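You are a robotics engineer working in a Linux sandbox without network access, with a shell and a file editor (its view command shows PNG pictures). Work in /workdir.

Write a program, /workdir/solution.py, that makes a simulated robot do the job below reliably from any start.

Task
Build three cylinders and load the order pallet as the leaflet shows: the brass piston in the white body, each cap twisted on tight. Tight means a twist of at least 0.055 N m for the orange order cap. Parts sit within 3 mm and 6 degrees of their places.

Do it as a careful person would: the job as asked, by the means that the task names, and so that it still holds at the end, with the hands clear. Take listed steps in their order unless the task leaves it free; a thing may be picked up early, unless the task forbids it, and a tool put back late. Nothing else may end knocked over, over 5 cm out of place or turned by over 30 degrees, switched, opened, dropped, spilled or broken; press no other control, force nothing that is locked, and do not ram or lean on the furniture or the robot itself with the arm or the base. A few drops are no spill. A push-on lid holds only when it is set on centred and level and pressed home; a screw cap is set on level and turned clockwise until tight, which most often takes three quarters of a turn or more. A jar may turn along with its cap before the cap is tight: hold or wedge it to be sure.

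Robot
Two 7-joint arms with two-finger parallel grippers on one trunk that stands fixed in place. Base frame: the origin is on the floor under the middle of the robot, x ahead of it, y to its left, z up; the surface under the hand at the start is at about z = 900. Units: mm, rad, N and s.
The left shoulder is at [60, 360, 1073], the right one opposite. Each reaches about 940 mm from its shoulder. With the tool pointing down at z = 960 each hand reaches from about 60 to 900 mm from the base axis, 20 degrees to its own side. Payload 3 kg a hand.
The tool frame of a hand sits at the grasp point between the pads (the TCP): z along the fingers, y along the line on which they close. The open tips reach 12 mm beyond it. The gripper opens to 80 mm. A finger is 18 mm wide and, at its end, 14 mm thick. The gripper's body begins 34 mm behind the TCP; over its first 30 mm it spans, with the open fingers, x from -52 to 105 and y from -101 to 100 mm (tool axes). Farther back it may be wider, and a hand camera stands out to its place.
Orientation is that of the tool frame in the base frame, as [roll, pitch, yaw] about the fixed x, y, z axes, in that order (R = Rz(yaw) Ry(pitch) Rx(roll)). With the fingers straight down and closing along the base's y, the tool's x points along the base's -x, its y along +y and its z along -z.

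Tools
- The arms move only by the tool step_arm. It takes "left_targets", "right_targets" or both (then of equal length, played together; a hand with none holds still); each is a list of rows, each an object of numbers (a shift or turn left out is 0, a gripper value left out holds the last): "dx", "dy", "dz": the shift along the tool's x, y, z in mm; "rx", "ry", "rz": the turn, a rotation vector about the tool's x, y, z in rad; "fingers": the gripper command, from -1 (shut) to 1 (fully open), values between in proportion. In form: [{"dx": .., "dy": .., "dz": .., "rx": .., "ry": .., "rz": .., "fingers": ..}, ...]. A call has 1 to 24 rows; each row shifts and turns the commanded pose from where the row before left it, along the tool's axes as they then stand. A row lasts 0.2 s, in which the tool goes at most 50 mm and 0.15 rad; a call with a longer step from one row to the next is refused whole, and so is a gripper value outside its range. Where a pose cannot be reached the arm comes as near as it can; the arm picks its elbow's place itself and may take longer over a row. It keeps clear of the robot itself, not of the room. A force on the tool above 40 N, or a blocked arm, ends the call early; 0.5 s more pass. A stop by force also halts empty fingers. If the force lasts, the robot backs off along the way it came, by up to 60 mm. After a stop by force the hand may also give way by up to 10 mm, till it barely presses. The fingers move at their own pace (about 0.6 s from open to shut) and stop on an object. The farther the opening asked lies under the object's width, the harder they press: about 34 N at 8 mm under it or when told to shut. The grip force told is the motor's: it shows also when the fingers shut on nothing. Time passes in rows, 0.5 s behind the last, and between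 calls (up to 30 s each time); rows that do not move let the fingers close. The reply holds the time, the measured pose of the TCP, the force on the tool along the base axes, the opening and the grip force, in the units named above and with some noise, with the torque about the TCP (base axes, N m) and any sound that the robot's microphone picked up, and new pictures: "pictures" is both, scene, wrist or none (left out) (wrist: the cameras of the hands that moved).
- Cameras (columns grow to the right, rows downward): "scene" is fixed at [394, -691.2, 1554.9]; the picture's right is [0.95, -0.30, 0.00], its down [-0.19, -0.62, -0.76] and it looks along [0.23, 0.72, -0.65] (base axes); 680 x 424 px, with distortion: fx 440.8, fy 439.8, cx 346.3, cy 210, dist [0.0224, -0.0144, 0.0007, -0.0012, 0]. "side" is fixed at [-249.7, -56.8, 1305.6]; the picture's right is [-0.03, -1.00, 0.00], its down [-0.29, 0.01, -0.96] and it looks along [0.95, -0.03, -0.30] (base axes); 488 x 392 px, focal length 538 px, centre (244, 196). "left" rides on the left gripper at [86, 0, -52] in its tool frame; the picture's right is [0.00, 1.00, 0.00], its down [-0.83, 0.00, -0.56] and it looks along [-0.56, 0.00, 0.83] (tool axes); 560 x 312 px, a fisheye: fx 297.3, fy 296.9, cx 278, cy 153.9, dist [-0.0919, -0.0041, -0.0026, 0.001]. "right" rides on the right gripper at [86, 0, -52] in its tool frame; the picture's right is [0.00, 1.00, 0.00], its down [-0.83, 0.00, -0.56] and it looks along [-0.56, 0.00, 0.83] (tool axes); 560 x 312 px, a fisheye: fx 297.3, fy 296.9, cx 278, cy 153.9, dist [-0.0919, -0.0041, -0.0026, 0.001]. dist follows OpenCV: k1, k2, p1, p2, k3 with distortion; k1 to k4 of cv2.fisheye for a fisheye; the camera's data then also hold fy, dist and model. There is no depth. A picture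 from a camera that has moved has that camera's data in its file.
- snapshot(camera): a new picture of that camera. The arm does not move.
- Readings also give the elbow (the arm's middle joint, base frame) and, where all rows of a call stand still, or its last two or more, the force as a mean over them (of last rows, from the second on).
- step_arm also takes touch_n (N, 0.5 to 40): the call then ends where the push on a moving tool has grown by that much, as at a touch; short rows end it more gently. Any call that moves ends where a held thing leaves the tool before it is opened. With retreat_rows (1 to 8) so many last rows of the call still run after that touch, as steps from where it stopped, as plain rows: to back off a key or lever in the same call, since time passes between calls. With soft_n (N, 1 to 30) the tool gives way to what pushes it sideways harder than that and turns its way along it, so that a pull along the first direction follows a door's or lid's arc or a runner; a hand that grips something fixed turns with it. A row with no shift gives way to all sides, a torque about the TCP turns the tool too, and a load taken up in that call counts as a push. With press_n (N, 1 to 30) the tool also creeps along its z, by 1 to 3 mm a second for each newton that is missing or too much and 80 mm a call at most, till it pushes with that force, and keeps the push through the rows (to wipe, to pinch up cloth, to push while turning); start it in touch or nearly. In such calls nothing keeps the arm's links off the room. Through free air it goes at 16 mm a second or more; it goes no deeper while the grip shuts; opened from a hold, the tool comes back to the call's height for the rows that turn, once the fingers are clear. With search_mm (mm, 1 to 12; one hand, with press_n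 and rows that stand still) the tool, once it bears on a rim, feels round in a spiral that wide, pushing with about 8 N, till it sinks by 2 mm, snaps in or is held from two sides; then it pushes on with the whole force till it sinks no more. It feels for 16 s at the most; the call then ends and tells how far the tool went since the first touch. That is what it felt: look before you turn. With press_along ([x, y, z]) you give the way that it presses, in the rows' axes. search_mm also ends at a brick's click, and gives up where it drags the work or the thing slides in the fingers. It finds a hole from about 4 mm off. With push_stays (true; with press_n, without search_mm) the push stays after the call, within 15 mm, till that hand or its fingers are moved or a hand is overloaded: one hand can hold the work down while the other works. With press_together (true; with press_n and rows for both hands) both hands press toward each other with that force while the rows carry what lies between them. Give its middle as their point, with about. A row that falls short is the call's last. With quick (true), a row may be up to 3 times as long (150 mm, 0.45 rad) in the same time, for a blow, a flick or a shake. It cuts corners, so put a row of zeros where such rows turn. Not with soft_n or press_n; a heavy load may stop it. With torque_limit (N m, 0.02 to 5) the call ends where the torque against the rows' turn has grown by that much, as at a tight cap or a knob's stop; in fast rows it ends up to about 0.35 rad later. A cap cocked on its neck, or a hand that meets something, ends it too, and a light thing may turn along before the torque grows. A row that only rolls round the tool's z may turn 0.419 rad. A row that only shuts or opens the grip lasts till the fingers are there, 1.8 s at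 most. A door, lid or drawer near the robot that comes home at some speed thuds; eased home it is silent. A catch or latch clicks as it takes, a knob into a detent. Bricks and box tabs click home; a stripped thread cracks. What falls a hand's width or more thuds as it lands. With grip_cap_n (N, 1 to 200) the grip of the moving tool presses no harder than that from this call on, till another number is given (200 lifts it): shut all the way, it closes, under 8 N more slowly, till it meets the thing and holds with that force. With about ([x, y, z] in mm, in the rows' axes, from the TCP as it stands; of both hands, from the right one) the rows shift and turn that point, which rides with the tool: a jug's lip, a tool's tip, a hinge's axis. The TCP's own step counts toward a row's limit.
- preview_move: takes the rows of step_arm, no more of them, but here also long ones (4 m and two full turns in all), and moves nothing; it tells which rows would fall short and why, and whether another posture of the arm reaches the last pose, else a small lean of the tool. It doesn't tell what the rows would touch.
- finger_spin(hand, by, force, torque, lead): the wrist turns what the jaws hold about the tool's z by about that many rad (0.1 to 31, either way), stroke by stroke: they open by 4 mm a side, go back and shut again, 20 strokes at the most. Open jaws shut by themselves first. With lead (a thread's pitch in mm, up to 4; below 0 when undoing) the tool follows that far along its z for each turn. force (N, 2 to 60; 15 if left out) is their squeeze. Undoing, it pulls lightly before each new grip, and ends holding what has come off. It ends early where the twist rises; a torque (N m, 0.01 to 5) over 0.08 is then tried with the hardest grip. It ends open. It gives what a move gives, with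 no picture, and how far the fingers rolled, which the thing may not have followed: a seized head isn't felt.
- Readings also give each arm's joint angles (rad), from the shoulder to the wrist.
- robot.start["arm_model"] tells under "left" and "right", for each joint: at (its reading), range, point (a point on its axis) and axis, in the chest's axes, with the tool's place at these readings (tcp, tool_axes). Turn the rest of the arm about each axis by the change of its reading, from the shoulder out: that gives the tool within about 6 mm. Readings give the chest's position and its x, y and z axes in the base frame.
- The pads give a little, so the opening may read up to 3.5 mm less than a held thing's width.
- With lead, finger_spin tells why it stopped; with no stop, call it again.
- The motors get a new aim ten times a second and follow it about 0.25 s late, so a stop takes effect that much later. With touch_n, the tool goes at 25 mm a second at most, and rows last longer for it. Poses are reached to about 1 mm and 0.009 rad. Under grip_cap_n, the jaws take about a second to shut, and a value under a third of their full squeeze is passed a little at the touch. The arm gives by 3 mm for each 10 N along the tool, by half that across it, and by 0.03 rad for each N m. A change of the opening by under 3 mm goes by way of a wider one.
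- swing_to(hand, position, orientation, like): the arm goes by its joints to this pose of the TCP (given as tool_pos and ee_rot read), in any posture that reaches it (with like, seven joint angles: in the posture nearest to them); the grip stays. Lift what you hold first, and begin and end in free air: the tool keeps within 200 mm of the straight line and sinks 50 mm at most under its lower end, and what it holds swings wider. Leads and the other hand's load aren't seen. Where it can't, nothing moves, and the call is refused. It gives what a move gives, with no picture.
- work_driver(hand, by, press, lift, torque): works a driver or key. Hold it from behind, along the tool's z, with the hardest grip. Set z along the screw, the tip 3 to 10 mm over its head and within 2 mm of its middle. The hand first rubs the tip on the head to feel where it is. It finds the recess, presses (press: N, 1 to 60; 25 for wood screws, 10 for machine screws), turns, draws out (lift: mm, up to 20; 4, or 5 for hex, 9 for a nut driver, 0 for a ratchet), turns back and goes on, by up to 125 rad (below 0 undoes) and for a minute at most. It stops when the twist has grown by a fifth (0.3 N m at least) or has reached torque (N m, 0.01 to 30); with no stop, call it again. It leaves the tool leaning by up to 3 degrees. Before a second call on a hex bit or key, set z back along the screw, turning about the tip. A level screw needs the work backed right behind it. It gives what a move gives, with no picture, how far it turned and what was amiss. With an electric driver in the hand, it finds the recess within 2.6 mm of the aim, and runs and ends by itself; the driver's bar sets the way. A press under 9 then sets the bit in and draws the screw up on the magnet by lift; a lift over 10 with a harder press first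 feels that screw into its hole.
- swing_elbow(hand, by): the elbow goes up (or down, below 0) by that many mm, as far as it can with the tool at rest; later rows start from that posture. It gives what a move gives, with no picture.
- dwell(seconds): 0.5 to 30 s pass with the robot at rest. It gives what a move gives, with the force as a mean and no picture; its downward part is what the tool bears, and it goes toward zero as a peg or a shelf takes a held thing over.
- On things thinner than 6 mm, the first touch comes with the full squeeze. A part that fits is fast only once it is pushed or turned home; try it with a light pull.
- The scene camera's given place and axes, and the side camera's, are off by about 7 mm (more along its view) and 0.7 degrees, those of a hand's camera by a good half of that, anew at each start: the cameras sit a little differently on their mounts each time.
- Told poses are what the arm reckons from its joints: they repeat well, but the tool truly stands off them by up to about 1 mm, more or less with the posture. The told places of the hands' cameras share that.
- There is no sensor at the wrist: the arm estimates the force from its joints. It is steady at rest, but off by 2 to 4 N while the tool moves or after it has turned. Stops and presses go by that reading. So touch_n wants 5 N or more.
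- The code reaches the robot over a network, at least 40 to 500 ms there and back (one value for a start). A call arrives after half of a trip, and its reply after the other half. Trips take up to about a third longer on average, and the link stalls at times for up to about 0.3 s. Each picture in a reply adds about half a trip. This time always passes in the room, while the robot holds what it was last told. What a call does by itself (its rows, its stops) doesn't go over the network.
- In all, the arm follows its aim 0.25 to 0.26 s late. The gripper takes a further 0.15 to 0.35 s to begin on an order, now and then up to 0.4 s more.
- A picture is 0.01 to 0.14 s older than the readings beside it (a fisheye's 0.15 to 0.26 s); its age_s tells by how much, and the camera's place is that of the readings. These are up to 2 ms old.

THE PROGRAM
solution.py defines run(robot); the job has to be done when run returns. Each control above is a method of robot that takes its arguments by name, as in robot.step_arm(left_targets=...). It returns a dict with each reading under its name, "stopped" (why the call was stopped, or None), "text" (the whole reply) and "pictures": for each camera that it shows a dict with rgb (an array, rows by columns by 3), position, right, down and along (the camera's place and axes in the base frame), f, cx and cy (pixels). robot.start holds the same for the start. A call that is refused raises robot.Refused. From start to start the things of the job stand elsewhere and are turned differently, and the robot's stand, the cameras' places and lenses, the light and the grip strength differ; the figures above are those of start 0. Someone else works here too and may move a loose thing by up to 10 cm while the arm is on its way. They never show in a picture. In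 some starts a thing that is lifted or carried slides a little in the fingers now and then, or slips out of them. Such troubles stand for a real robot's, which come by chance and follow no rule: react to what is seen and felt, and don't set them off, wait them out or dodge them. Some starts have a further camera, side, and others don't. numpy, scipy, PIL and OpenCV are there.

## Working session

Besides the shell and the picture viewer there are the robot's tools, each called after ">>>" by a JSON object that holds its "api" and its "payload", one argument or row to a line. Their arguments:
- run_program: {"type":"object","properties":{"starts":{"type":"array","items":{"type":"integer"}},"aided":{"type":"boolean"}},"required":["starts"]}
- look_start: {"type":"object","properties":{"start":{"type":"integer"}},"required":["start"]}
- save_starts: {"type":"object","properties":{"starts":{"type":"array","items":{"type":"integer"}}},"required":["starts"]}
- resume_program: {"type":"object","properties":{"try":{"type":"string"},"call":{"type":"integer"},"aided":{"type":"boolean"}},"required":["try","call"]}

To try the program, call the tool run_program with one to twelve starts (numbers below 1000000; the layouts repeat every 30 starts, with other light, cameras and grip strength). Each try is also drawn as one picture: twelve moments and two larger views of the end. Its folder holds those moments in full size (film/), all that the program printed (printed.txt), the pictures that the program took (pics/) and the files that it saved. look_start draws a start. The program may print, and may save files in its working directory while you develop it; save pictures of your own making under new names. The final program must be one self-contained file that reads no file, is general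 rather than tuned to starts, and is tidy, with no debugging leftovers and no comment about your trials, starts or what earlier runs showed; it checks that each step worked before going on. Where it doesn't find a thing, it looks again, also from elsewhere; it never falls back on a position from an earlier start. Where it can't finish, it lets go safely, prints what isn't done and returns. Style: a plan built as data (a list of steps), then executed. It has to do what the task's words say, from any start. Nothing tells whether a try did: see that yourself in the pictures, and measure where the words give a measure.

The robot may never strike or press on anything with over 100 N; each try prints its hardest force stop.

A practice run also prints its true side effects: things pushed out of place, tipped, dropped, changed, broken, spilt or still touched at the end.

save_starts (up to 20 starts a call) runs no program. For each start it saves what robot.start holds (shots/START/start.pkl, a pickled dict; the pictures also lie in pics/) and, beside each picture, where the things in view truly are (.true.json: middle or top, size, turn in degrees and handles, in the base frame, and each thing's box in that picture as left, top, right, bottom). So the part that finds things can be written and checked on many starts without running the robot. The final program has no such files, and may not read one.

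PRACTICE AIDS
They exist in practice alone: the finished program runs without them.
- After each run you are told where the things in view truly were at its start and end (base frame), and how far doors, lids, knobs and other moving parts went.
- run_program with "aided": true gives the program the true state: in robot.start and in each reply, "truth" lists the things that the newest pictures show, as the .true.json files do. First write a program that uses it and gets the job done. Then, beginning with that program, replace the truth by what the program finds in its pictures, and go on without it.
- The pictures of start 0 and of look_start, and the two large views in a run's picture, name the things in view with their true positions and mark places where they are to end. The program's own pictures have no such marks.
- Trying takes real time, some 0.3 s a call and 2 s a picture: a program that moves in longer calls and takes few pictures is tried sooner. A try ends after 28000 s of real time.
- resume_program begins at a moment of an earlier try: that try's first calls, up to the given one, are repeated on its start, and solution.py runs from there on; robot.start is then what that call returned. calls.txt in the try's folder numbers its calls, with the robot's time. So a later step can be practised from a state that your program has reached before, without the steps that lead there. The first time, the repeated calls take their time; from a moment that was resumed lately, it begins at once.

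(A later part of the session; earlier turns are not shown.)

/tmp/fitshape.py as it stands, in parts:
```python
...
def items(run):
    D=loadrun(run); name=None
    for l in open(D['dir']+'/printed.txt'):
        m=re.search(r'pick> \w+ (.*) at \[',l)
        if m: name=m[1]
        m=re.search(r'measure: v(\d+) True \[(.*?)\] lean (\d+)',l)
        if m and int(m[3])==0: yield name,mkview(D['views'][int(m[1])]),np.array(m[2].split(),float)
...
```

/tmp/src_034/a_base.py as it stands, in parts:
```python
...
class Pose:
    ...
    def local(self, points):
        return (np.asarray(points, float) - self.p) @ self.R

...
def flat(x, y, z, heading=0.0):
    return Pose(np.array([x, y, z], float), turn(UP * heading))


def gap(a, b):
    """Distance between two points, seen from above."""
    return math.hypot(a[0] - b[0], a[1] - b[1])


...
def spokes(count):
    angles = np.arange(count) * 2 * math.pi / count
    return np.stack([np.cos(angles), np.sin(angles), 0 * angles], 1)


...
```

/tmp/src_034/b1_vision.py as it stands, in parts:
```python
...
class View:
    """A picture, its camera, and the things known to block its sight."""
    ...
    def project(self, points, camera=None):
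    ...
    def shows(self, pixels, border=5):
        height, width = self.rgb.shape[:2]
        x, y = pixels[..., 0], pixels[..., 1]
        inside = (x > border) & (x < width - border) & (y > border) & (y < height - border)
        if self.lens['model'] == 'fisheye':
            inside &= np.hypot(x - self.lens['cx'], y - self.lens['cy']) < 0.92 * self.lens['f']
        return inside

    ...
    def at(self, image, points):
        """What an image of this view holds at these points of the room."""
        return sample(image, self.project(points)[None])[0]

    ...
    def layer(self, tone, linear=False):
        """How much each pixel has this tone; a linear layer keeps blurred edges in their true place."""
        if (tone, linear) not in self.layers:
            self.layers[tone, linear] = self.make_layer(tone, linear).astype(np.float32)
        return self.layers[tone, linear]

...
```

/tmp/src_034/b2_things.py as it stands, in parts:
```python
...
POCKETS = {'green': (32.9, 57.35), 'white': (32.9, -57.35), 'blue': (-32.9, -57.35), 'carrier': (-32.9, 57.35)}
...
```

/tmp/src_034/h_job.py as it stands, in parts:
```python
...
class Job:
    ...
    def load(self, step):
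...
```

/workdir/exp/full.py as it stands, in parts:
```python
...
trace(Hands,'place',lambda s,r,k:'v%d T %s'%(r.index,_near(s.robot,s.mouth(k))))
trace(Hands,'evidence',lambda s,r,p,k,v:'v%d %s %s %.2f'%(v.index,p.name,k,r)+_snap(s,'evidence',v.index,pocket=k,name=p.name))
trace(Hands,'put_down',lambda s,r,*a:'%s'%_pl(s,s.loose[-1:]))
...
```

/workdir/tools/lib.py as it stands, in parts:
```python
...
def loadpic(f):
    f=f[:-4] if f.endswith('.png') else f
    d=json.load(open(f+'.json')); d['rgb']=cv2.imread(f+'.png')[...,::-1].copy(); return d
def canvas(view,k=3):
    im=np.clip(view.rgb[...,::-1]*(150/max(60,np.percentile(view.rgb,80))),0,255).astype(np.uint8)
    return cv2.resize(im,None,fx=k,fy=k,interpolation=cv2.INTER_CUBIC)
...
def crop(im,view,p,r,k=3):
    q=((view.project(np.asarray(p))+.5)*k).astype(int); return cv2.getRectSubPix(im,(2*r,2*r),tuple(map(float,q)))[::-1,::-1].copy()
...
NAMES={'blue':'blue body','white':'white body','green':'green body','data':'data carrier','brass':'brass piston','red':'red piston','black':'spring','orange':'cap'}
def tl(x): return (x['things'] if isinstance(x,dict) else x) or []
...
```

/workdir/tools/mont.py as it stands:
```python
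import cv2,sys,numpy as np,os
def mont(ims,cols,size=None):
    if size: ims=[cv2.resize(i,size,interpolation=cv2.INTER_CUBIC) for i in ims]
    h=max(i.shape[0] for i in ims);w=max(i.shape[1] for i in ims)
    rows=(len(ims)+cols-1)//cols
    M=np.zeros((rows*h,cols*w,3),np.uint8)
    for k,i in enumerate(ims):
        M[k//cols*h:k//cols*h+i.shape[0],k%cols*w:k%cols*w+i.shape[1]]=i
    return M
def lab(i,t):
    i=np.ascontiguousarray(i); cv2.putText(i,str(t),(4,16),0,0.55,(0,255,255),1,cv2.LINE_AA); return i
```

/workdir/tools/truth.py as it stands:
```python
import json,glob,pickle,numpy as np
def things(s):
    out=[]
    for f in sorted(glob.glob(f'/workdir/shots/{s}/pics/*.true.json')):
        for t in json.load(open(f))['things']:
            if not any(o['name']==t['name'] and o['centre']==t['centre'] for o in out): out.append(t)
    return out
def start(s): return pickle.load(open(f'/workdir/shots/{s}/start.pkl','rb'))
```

```bash
cd /workdir; ls runs/034_start204 runs/034_start204/film; cmp solution.py runs/034_start204/solution.py && echo same
```

```text
runs/034_start204:
calls.txt
film
film.png
pics
printed.txt
solution.py

runs/034_start204/film:
00_0s.png
01_24s.png
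02_54s.png
03_79s.png
04_138s.png
05_172s.png
06_227s.png
07_286s.png
08_361s.png
09_463s.png
10_619s.png
11_762s.png
same
```

View /workdir/runs/034_start204/film.png

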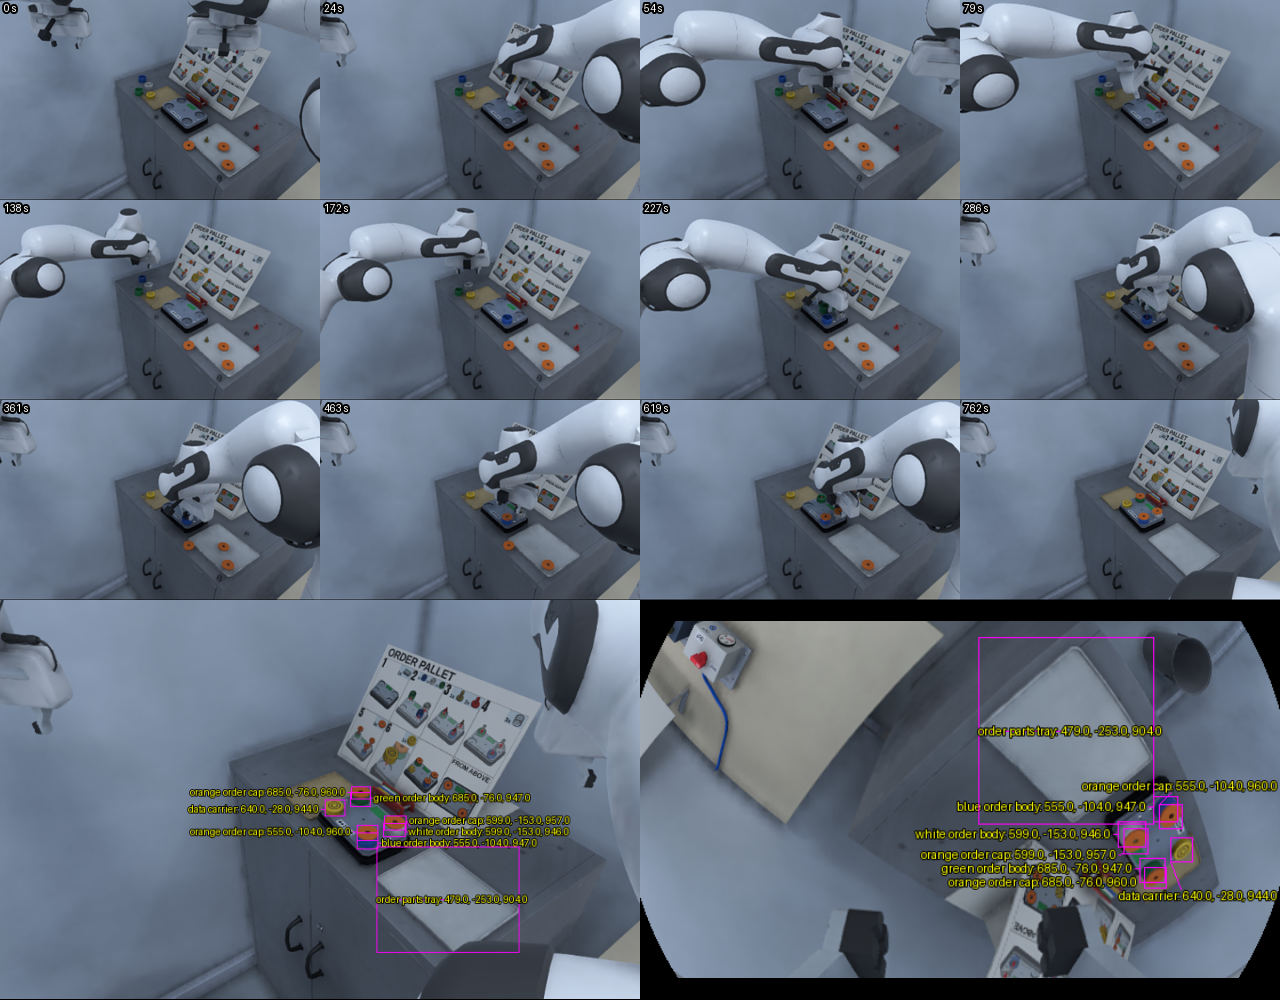

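```bash
cd /workdir
cat > tools/fit.py <<'E'
import sys; sys.path.insert(0,'/workdir/tools')
from lib import *
# offsets of the parts from their pockets at the end of aided runs
for run in sorted(glob.glob('/workdir/runs/%s*'%sys.argv[1])):
    if not os.path.exists(run+'/log.pkl') or os.path.getsize(run+'/log.pkl')>150e6: continue
    D=pickle.load(open(run+'/log.pkl','rb'))
    L=[tl(r.get('truth')) for _,_,r in D['log']]
    def rel(T):
        P=[t for t in T if t['name']=='order pallet']
        if not P: return {}
        F=flat(*P[0]['centre'][:2],0,math.radians(P[0]['yaw']+180)); out={}
        for t in T:
            if t['size'][0]<45 and t['centre'][2]>940:
                q=F.local(np.array(t['centre'],float))[:2]
                k=min(POCKETS,key=lambda k:np.linalg.norm(q-POCKETS[k]))
                out[k,NAMES[t['name'].split()[0]].split()[-1]]=(q-POCKETS[k],t['tilt'])
        return out
    last={}
    for T in L: last.update(rel(T))
    Ps=[t for T in L for t in T if t['name']=='order pallet']
    mv=gap(np.array(Ps[0]['centre']),np.array(Ps[-1]['centre'])) if Ps else -1
    print(run.split('/')[-1],'pallet moved %.1f'%mv,' '.join('%s:'%kind+','.join('%.1f/%d'%(np.linalg.norm(o),t) for (k,n),(o,t) in sorted(last.items()) if n==kind) for kind in ('body','piston','spring','cap','carrier')))
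print([t for t in L[-1] if 'spring' in t['name']][:1])
E
python3 tools/fit.py 032; python3 tools/fit.py 024
```

```text
032_start100 pallet moved 2.8 body:1.7/0,63.9/0,0.7/0,0.4/0 piston:1.2/0,63.9/0,1.3/0,1.4/0 spring:1.4/0,60.5/0,1.7/0,1.7/0 cap:1.7/0,0.7/0,0.4/0 carrier:64.8/0,0.7/0
032_start102 pallet moved 2.8 body:0.9/0,63.9/1,0.7/0,1.5/0 piston:0.9/0,65.2/0,1.7/0,1.5/0 spring:1.8/0,65.2/0,0.7/0,1.5/0 cap:0.9/0,65.1/0,0.7/0,1.5/0 carrier:1.2/0,66.1/2
032_start105 pallet moved 4.5 body:1.2/0,54.5/0,0.9/0,0.6/0 piston:1.2/0,65.2/0,1.9/0,0.6/0 spring:2.4/0,65.2/0,2.2/0,0.8/0 cap:1.2/0,55.6/0,0.9/0,0.6/0 carrier:65.1/0,0.8/0,64.9/0
032_start106 pallet moved 2.0 body:1.0/0,64.8/0,0.7/0,0.4/0 piston:0.7/0,64.8/0,1.9/0,1.4/0 spring:0.4/180,64.8/180,1.9/0,1.0/0 cap:1.0/0,64.3/0,0.7/0,0.4/0 carrier:65.6/1,0.7/0,65.3/0
032_start109 pallet moved 2.2 body:1.2/0,1.2/0,0.8/0 piston:0.9/0,65.2/1,0.8/0,0.6/0 spring:0.9/0,65.2/0,1.2/0,1.5/0 cap:1.2/0,1.2/0,0.8/0 carrier:0.6/0,66.1/0,64.9/0
032_start90 pallet moved 1.0 body:0.7/0,54.5/0,1.7/0,1.2/0 piston:0.7/0,65.2/0,1.3/0,1.4/0 spring:1.4/0,2.4/0,0.7/0 cap:0.7/0,1.7/0,1.2/0 carrier:0.7/0,66.1/0
032_start91 pallet moved 3.6 body:1.0/0,64.5/0,0.4/0,0.9/0 piston:1.1/0,65.2/0,1.1/0,1.6/0 spring:0.6/0,65.2/0,1.4/0,1.6/0 cap:1.0/0,56.5/1,0.4/0,0.9/0 carrier:62.7/0,0.4/0
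032_start92 pallet moved 0.0 body:0.7/0,64.8/0,1.0/0,1.2/0 piston:0.7/0,1.0/0,1.7/0 spring:0.7/0,1.1/0,1.7/0 cap:0.7/0,1.0/0,1.2/0 carrier:0.4/0,65.6/0
032_start93 pallet moved 3.0 body:0.7/0,64.8/0,0.4/0,0.4/0 piston:0.7/0,64.3/0,0.4/0,0.4/0 spring:1.3/0,64.8/0,1.1/0,1.2/0 cap:0.7/0,64.8/0,0.4/0,0.4/0 carrier:0.4/0,63.8/0
032_start97 pallet moved 2.8 body:0.3/0,55.6/1,0.3/0,0.7/0 piston:1.2/0,65.2/0,1.5/0,1.7/0 spring:1.7/0,2.4/0,2.1/0 cap:0.3/0,56.8/0,0.3/0,0.7/0 carrier:1.2/0
032_start98 pallet moved 1.0 body:0.4/0,64.8/0,0.7/0,1.0/0 piston:1.2/0,64.8/0,1.1/0,1.0/0 spring:1.4/0,64.8/0,1.1/0,1.6/0 cap:1.2/0,66.1/0 carrier:1.3/0,65.3/1
[{'name': 'black order spring', 'centre': [440.0, 309.0, 949.0], 'size': [15.0, 15.0, 14.0], 'yaw': 20.0, 'tilt': 0, 'foot_top_z': [942.0, 956.0]}]
024_start11 pallet moved 2.2 body:1.2/0,56.8/0,1.1/0,0.7/0 piston:0.3/0,1.1/0,1.7/0 spring:1.2/0,65.2/0,1.8/0,1.1/0 cap:1.2/0,65.2/0,1.1/0,0.7/0 carrier:65.2/0,0.3/0,64.9/0
024_start13 pallet moved 3.2 body:1.7/0,56.8/1,1.2/0,0.7/0 piston:1.7/0,65.2/0,1.2/0,1.9/0 spring:1.7/0,65.2/0,1.2/0,1.1/0 cap:1.7/0,55.6/155,0.7/0 carrier:65.4/0,0.3/0
024_start14 pallet moved 6.4 body:0.3/0,65.2/0,1.1/0,1.1/0 piston:0.9/0,65.2/0,0.9/0,0.9/0 spring:1.8/0,61.0/0,0.3/0,0.7/0 cap:0.3/0,54.5/0,1.1/0,1.1/0 carrier:65.4/0,0.3/0
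024_start17 pallet moved 1.0 body:0.4/0,1.0/0,0.4/0 piston:0.4/0,64.8/1,0.7/0,0.4/0 spring:1.4/0,64.8/0,0.7/0,0.4/0 cap:0.4/0,59.4/0,1.0/0,0.4/0 carrier:1.2/0,65.3/0
024_start18 pallet moved 5.8 body:0.2/0,63.0/0,1.2/0,0.6/0 piston:1.6/0,0.8/0,0.8/0 spring:0.2/0,65.2/0,0.9/0,0.8/0 cap:0.2/0,57.8/0,1.2/0,0.6/0 carrier:63.0/0,0.8/0
024_start20 pallet moved 2.0 body:1.2/0,64.8/0,1.9/0,1.4/0 piston:1.2/0,64.8/0,1.9/0,1.4/0 spring:2.5/0,0.7/0,2.4/0 cap:1.2/0,1.9/0,1.4/0 carrier:65.1/1,0.7/0
024_start21 pallet moved 1.0 body:0.9/0,63.9/1,0.9/0,0.8/0 piston:0.1/0,65.6/0,0.9/0,0.8/0 spring:1.3/0,59.8/0,0.9/0,0.3/0 cap:0.9/0,65.6/0,0.9/0,0.8/0 carrier:0.3/0,65.2/0,65.6/0
024_start22 pallet moved 5.4 body:0.2/0,55.6/0,0.2/0,0.8/0 piston:1.1/0,65.2/1,0.2/0,0.8/0 spring:1.2/0,65.2/0,0.2/0,0.6/0 cap:0.2/0,56.7/0,0.2/0,0.8/0 carrier:0.8/0,58.2/0
024_start4 pallet moved 3.2 body:1.2/0,65.2/0,1.1/0,0.3/0 piston:1.2/0,65.2/0,1.1/0,1.2/0 spring:0.3/0,63.5/1,2.0/0,1.4/0 cap:1.2/0,64.2/0,1.1/0,0.3/0 carrier:65.2/0,0.3/0,66.1/0,65.2/0
024_start5 pallet moved 4.5 body:0.9/0,0.8/0,0.8/0 piston:0.9/0,0.8/0,0.8/0 spring:1.2/0,65.2/0,1.2/0,0.8/0 cap:0.9/0,54.3/0,0.8/0,0.8/0 carrier:65.1/0,0.6/0
024_start6 pallet moved 14.1 body:1.2/0,65.2/0,1.2/0,1.5/0 piston:2.0/0,65.2/0,2.4/0,1.6/0 spring:2.0/0,65.1/0,3.1/0,1.6/0 cap:1.2/0,65.1/0,1.2/0,1.5/0 carrier:0.5/0,56.7/0
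024_start9 pallet moved 1.4 body:0.6/0,65.2/1,0.6/0,0.2/0 piston:1.5/0,65.2/0,1.5/0,1.1/0 spring:0.6/0,65.2/0,0.6/0,0.8/0 cap:0.6/0,54.8/0,0.6/0,0.2/0 carrier:0.2/0,66.1/0
[{'name': 'black order spring', 'centre': [673.0, -22.0, 949.0], 'size': [15.0, 15.0, 14.0], 'yaw': 147.0, 'tilt': 0, 'foot_top_z': [942.0, 956.0]}]
```

```bash
cd /workdir; ls runs/034_start207/pics | head -8; ls runs/034_start207/pics | wc -l; cat > /tmp/t4.py <<'E'
import sys; sys.path.insert(0,'/workdir/tools')
from lib import *
# for each body: the last close picture in which no cap covers it
ENDS={203:{'green':(440,473),'white':(441,358),'blue':(375,358)},207:{'green':(491,473),'white':(491,359),'blue':(425,359)},211:{'green':(717,-48),'white':(636,-129),'blue':(589,-82)}}
rows=[]
for s,B in ENDS.items():
    fs=sorted(glob.glob(f'/workdir/runs/034_start{s}/pics/*_left.png')+glob.glob(f'/workdir/runs/034_start{s}/pics/*_right.png'))
    V=[(f,View(loadpic(f))) for f in fs]; row=[]
    for k,(x,y) in B.items():
        p=np.array([x,y,957.]); keep=[]
        for f,v in V:
            q=v.project(p[None]); d=np.linalg.norm(v.camera.p-p)
            if d<175 and v.shows(q)[0]:
                o=v.at(v.layer('orange'),p+spokes(8)*10).mean()
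                if o<0.1: keep.append((f,v))
        for f,v in keep[-2:]:
            im=crop(canvas(v,3),v,p,105); cv2.putText(im,'%d %s %s'%(s,k,f.split('/')[-1][:3]),(3,14),0,0.5,(0,255,255),1); row.append(im)
    rows.append(np.hstack(row))
cv2.imwrite('/tmp/a.png',np.vstack(rows))
E
python3 /tmp/t4.py
```

```text
000_left.json
000_left.png
000_right.json
000_right.png
000_scene.json
000_scene.png
000_side.json
000_side.png
192
```

View /tmp/a.png

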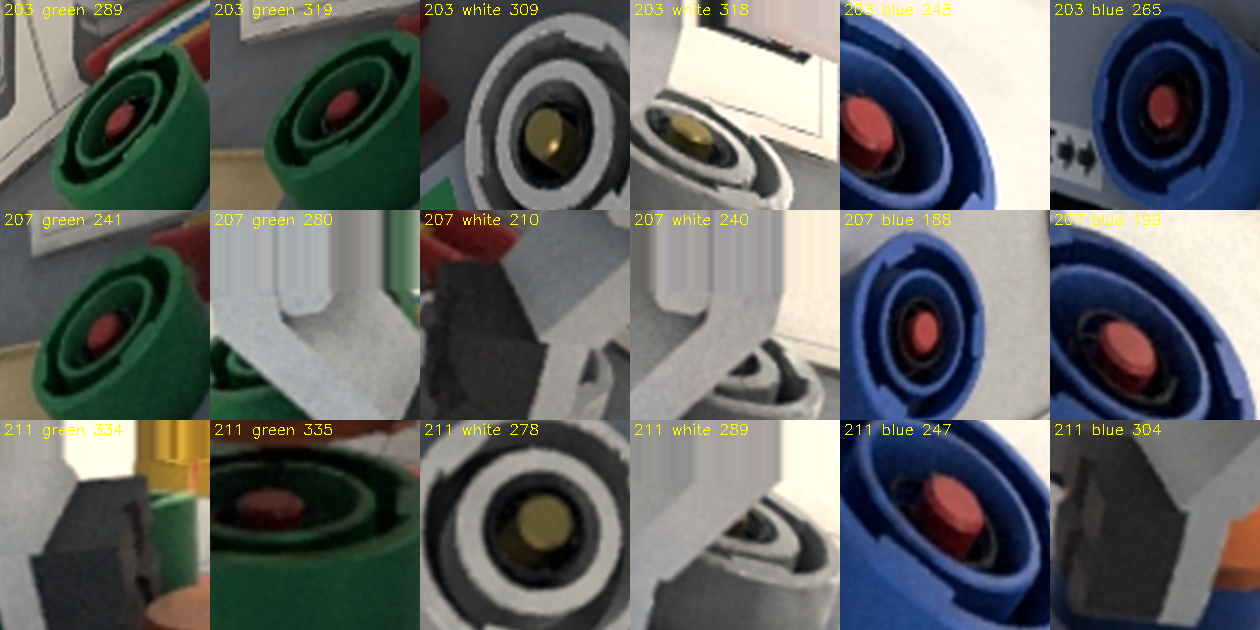

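```bash
cd /workdir; ls runs/034_start211/pics | tail -3; tail -2 runs/034_start211/calls.txt; cat > /tmp/t4.py <<'E'
import sys; sys.path.insert(0,'/workdir/tools')
from lib import *
rows=[]
for s,k,(x,y) in ((207,'white',(491,359)),(211,'green',(717,-48))):
    fs=sorted(glob.glob(f'/workdir/runs/034_start{s}/pics/*_left.png')+glob.glob(f'/workdir/runs/034_start{s}/pics/*_right.png'))
    p=np.array([x,y,957.]); keep=[]
    for f in fs:
        v=View(loadpic(f)); q=v.project(p[None]); w=v.camera.p-p; d=np.linalg.norm(w)
        if d<175 and w[2]/d>0.68 and v.shows(q)[0] and v.at(v.layer('orange'),p+spokes(8)*10).mean()<0.1: keep.append((f,v))
    row=[]
    for f,v in keep[-6:]:
        im=crop(canvas(v,3),v,p,105); cv2.putText(im,'%d %s %s'%(s,k,f.split('/')[-1][:3]),(3,14),0,0.5,(0,255,255),1); row.append(im)
    row+=[np.zeros_like(row[0])]*(6-len(row)); rows.append(np.hstack(row))
cv2.imwrite('/tmp/a.png',np.vstack(rows))
E
python3 /tmp/t4.py
```

```text
385_left.png
386_left.json
386_left.png
339 888.0 s step_arm
340 891.5 s step_arm
```

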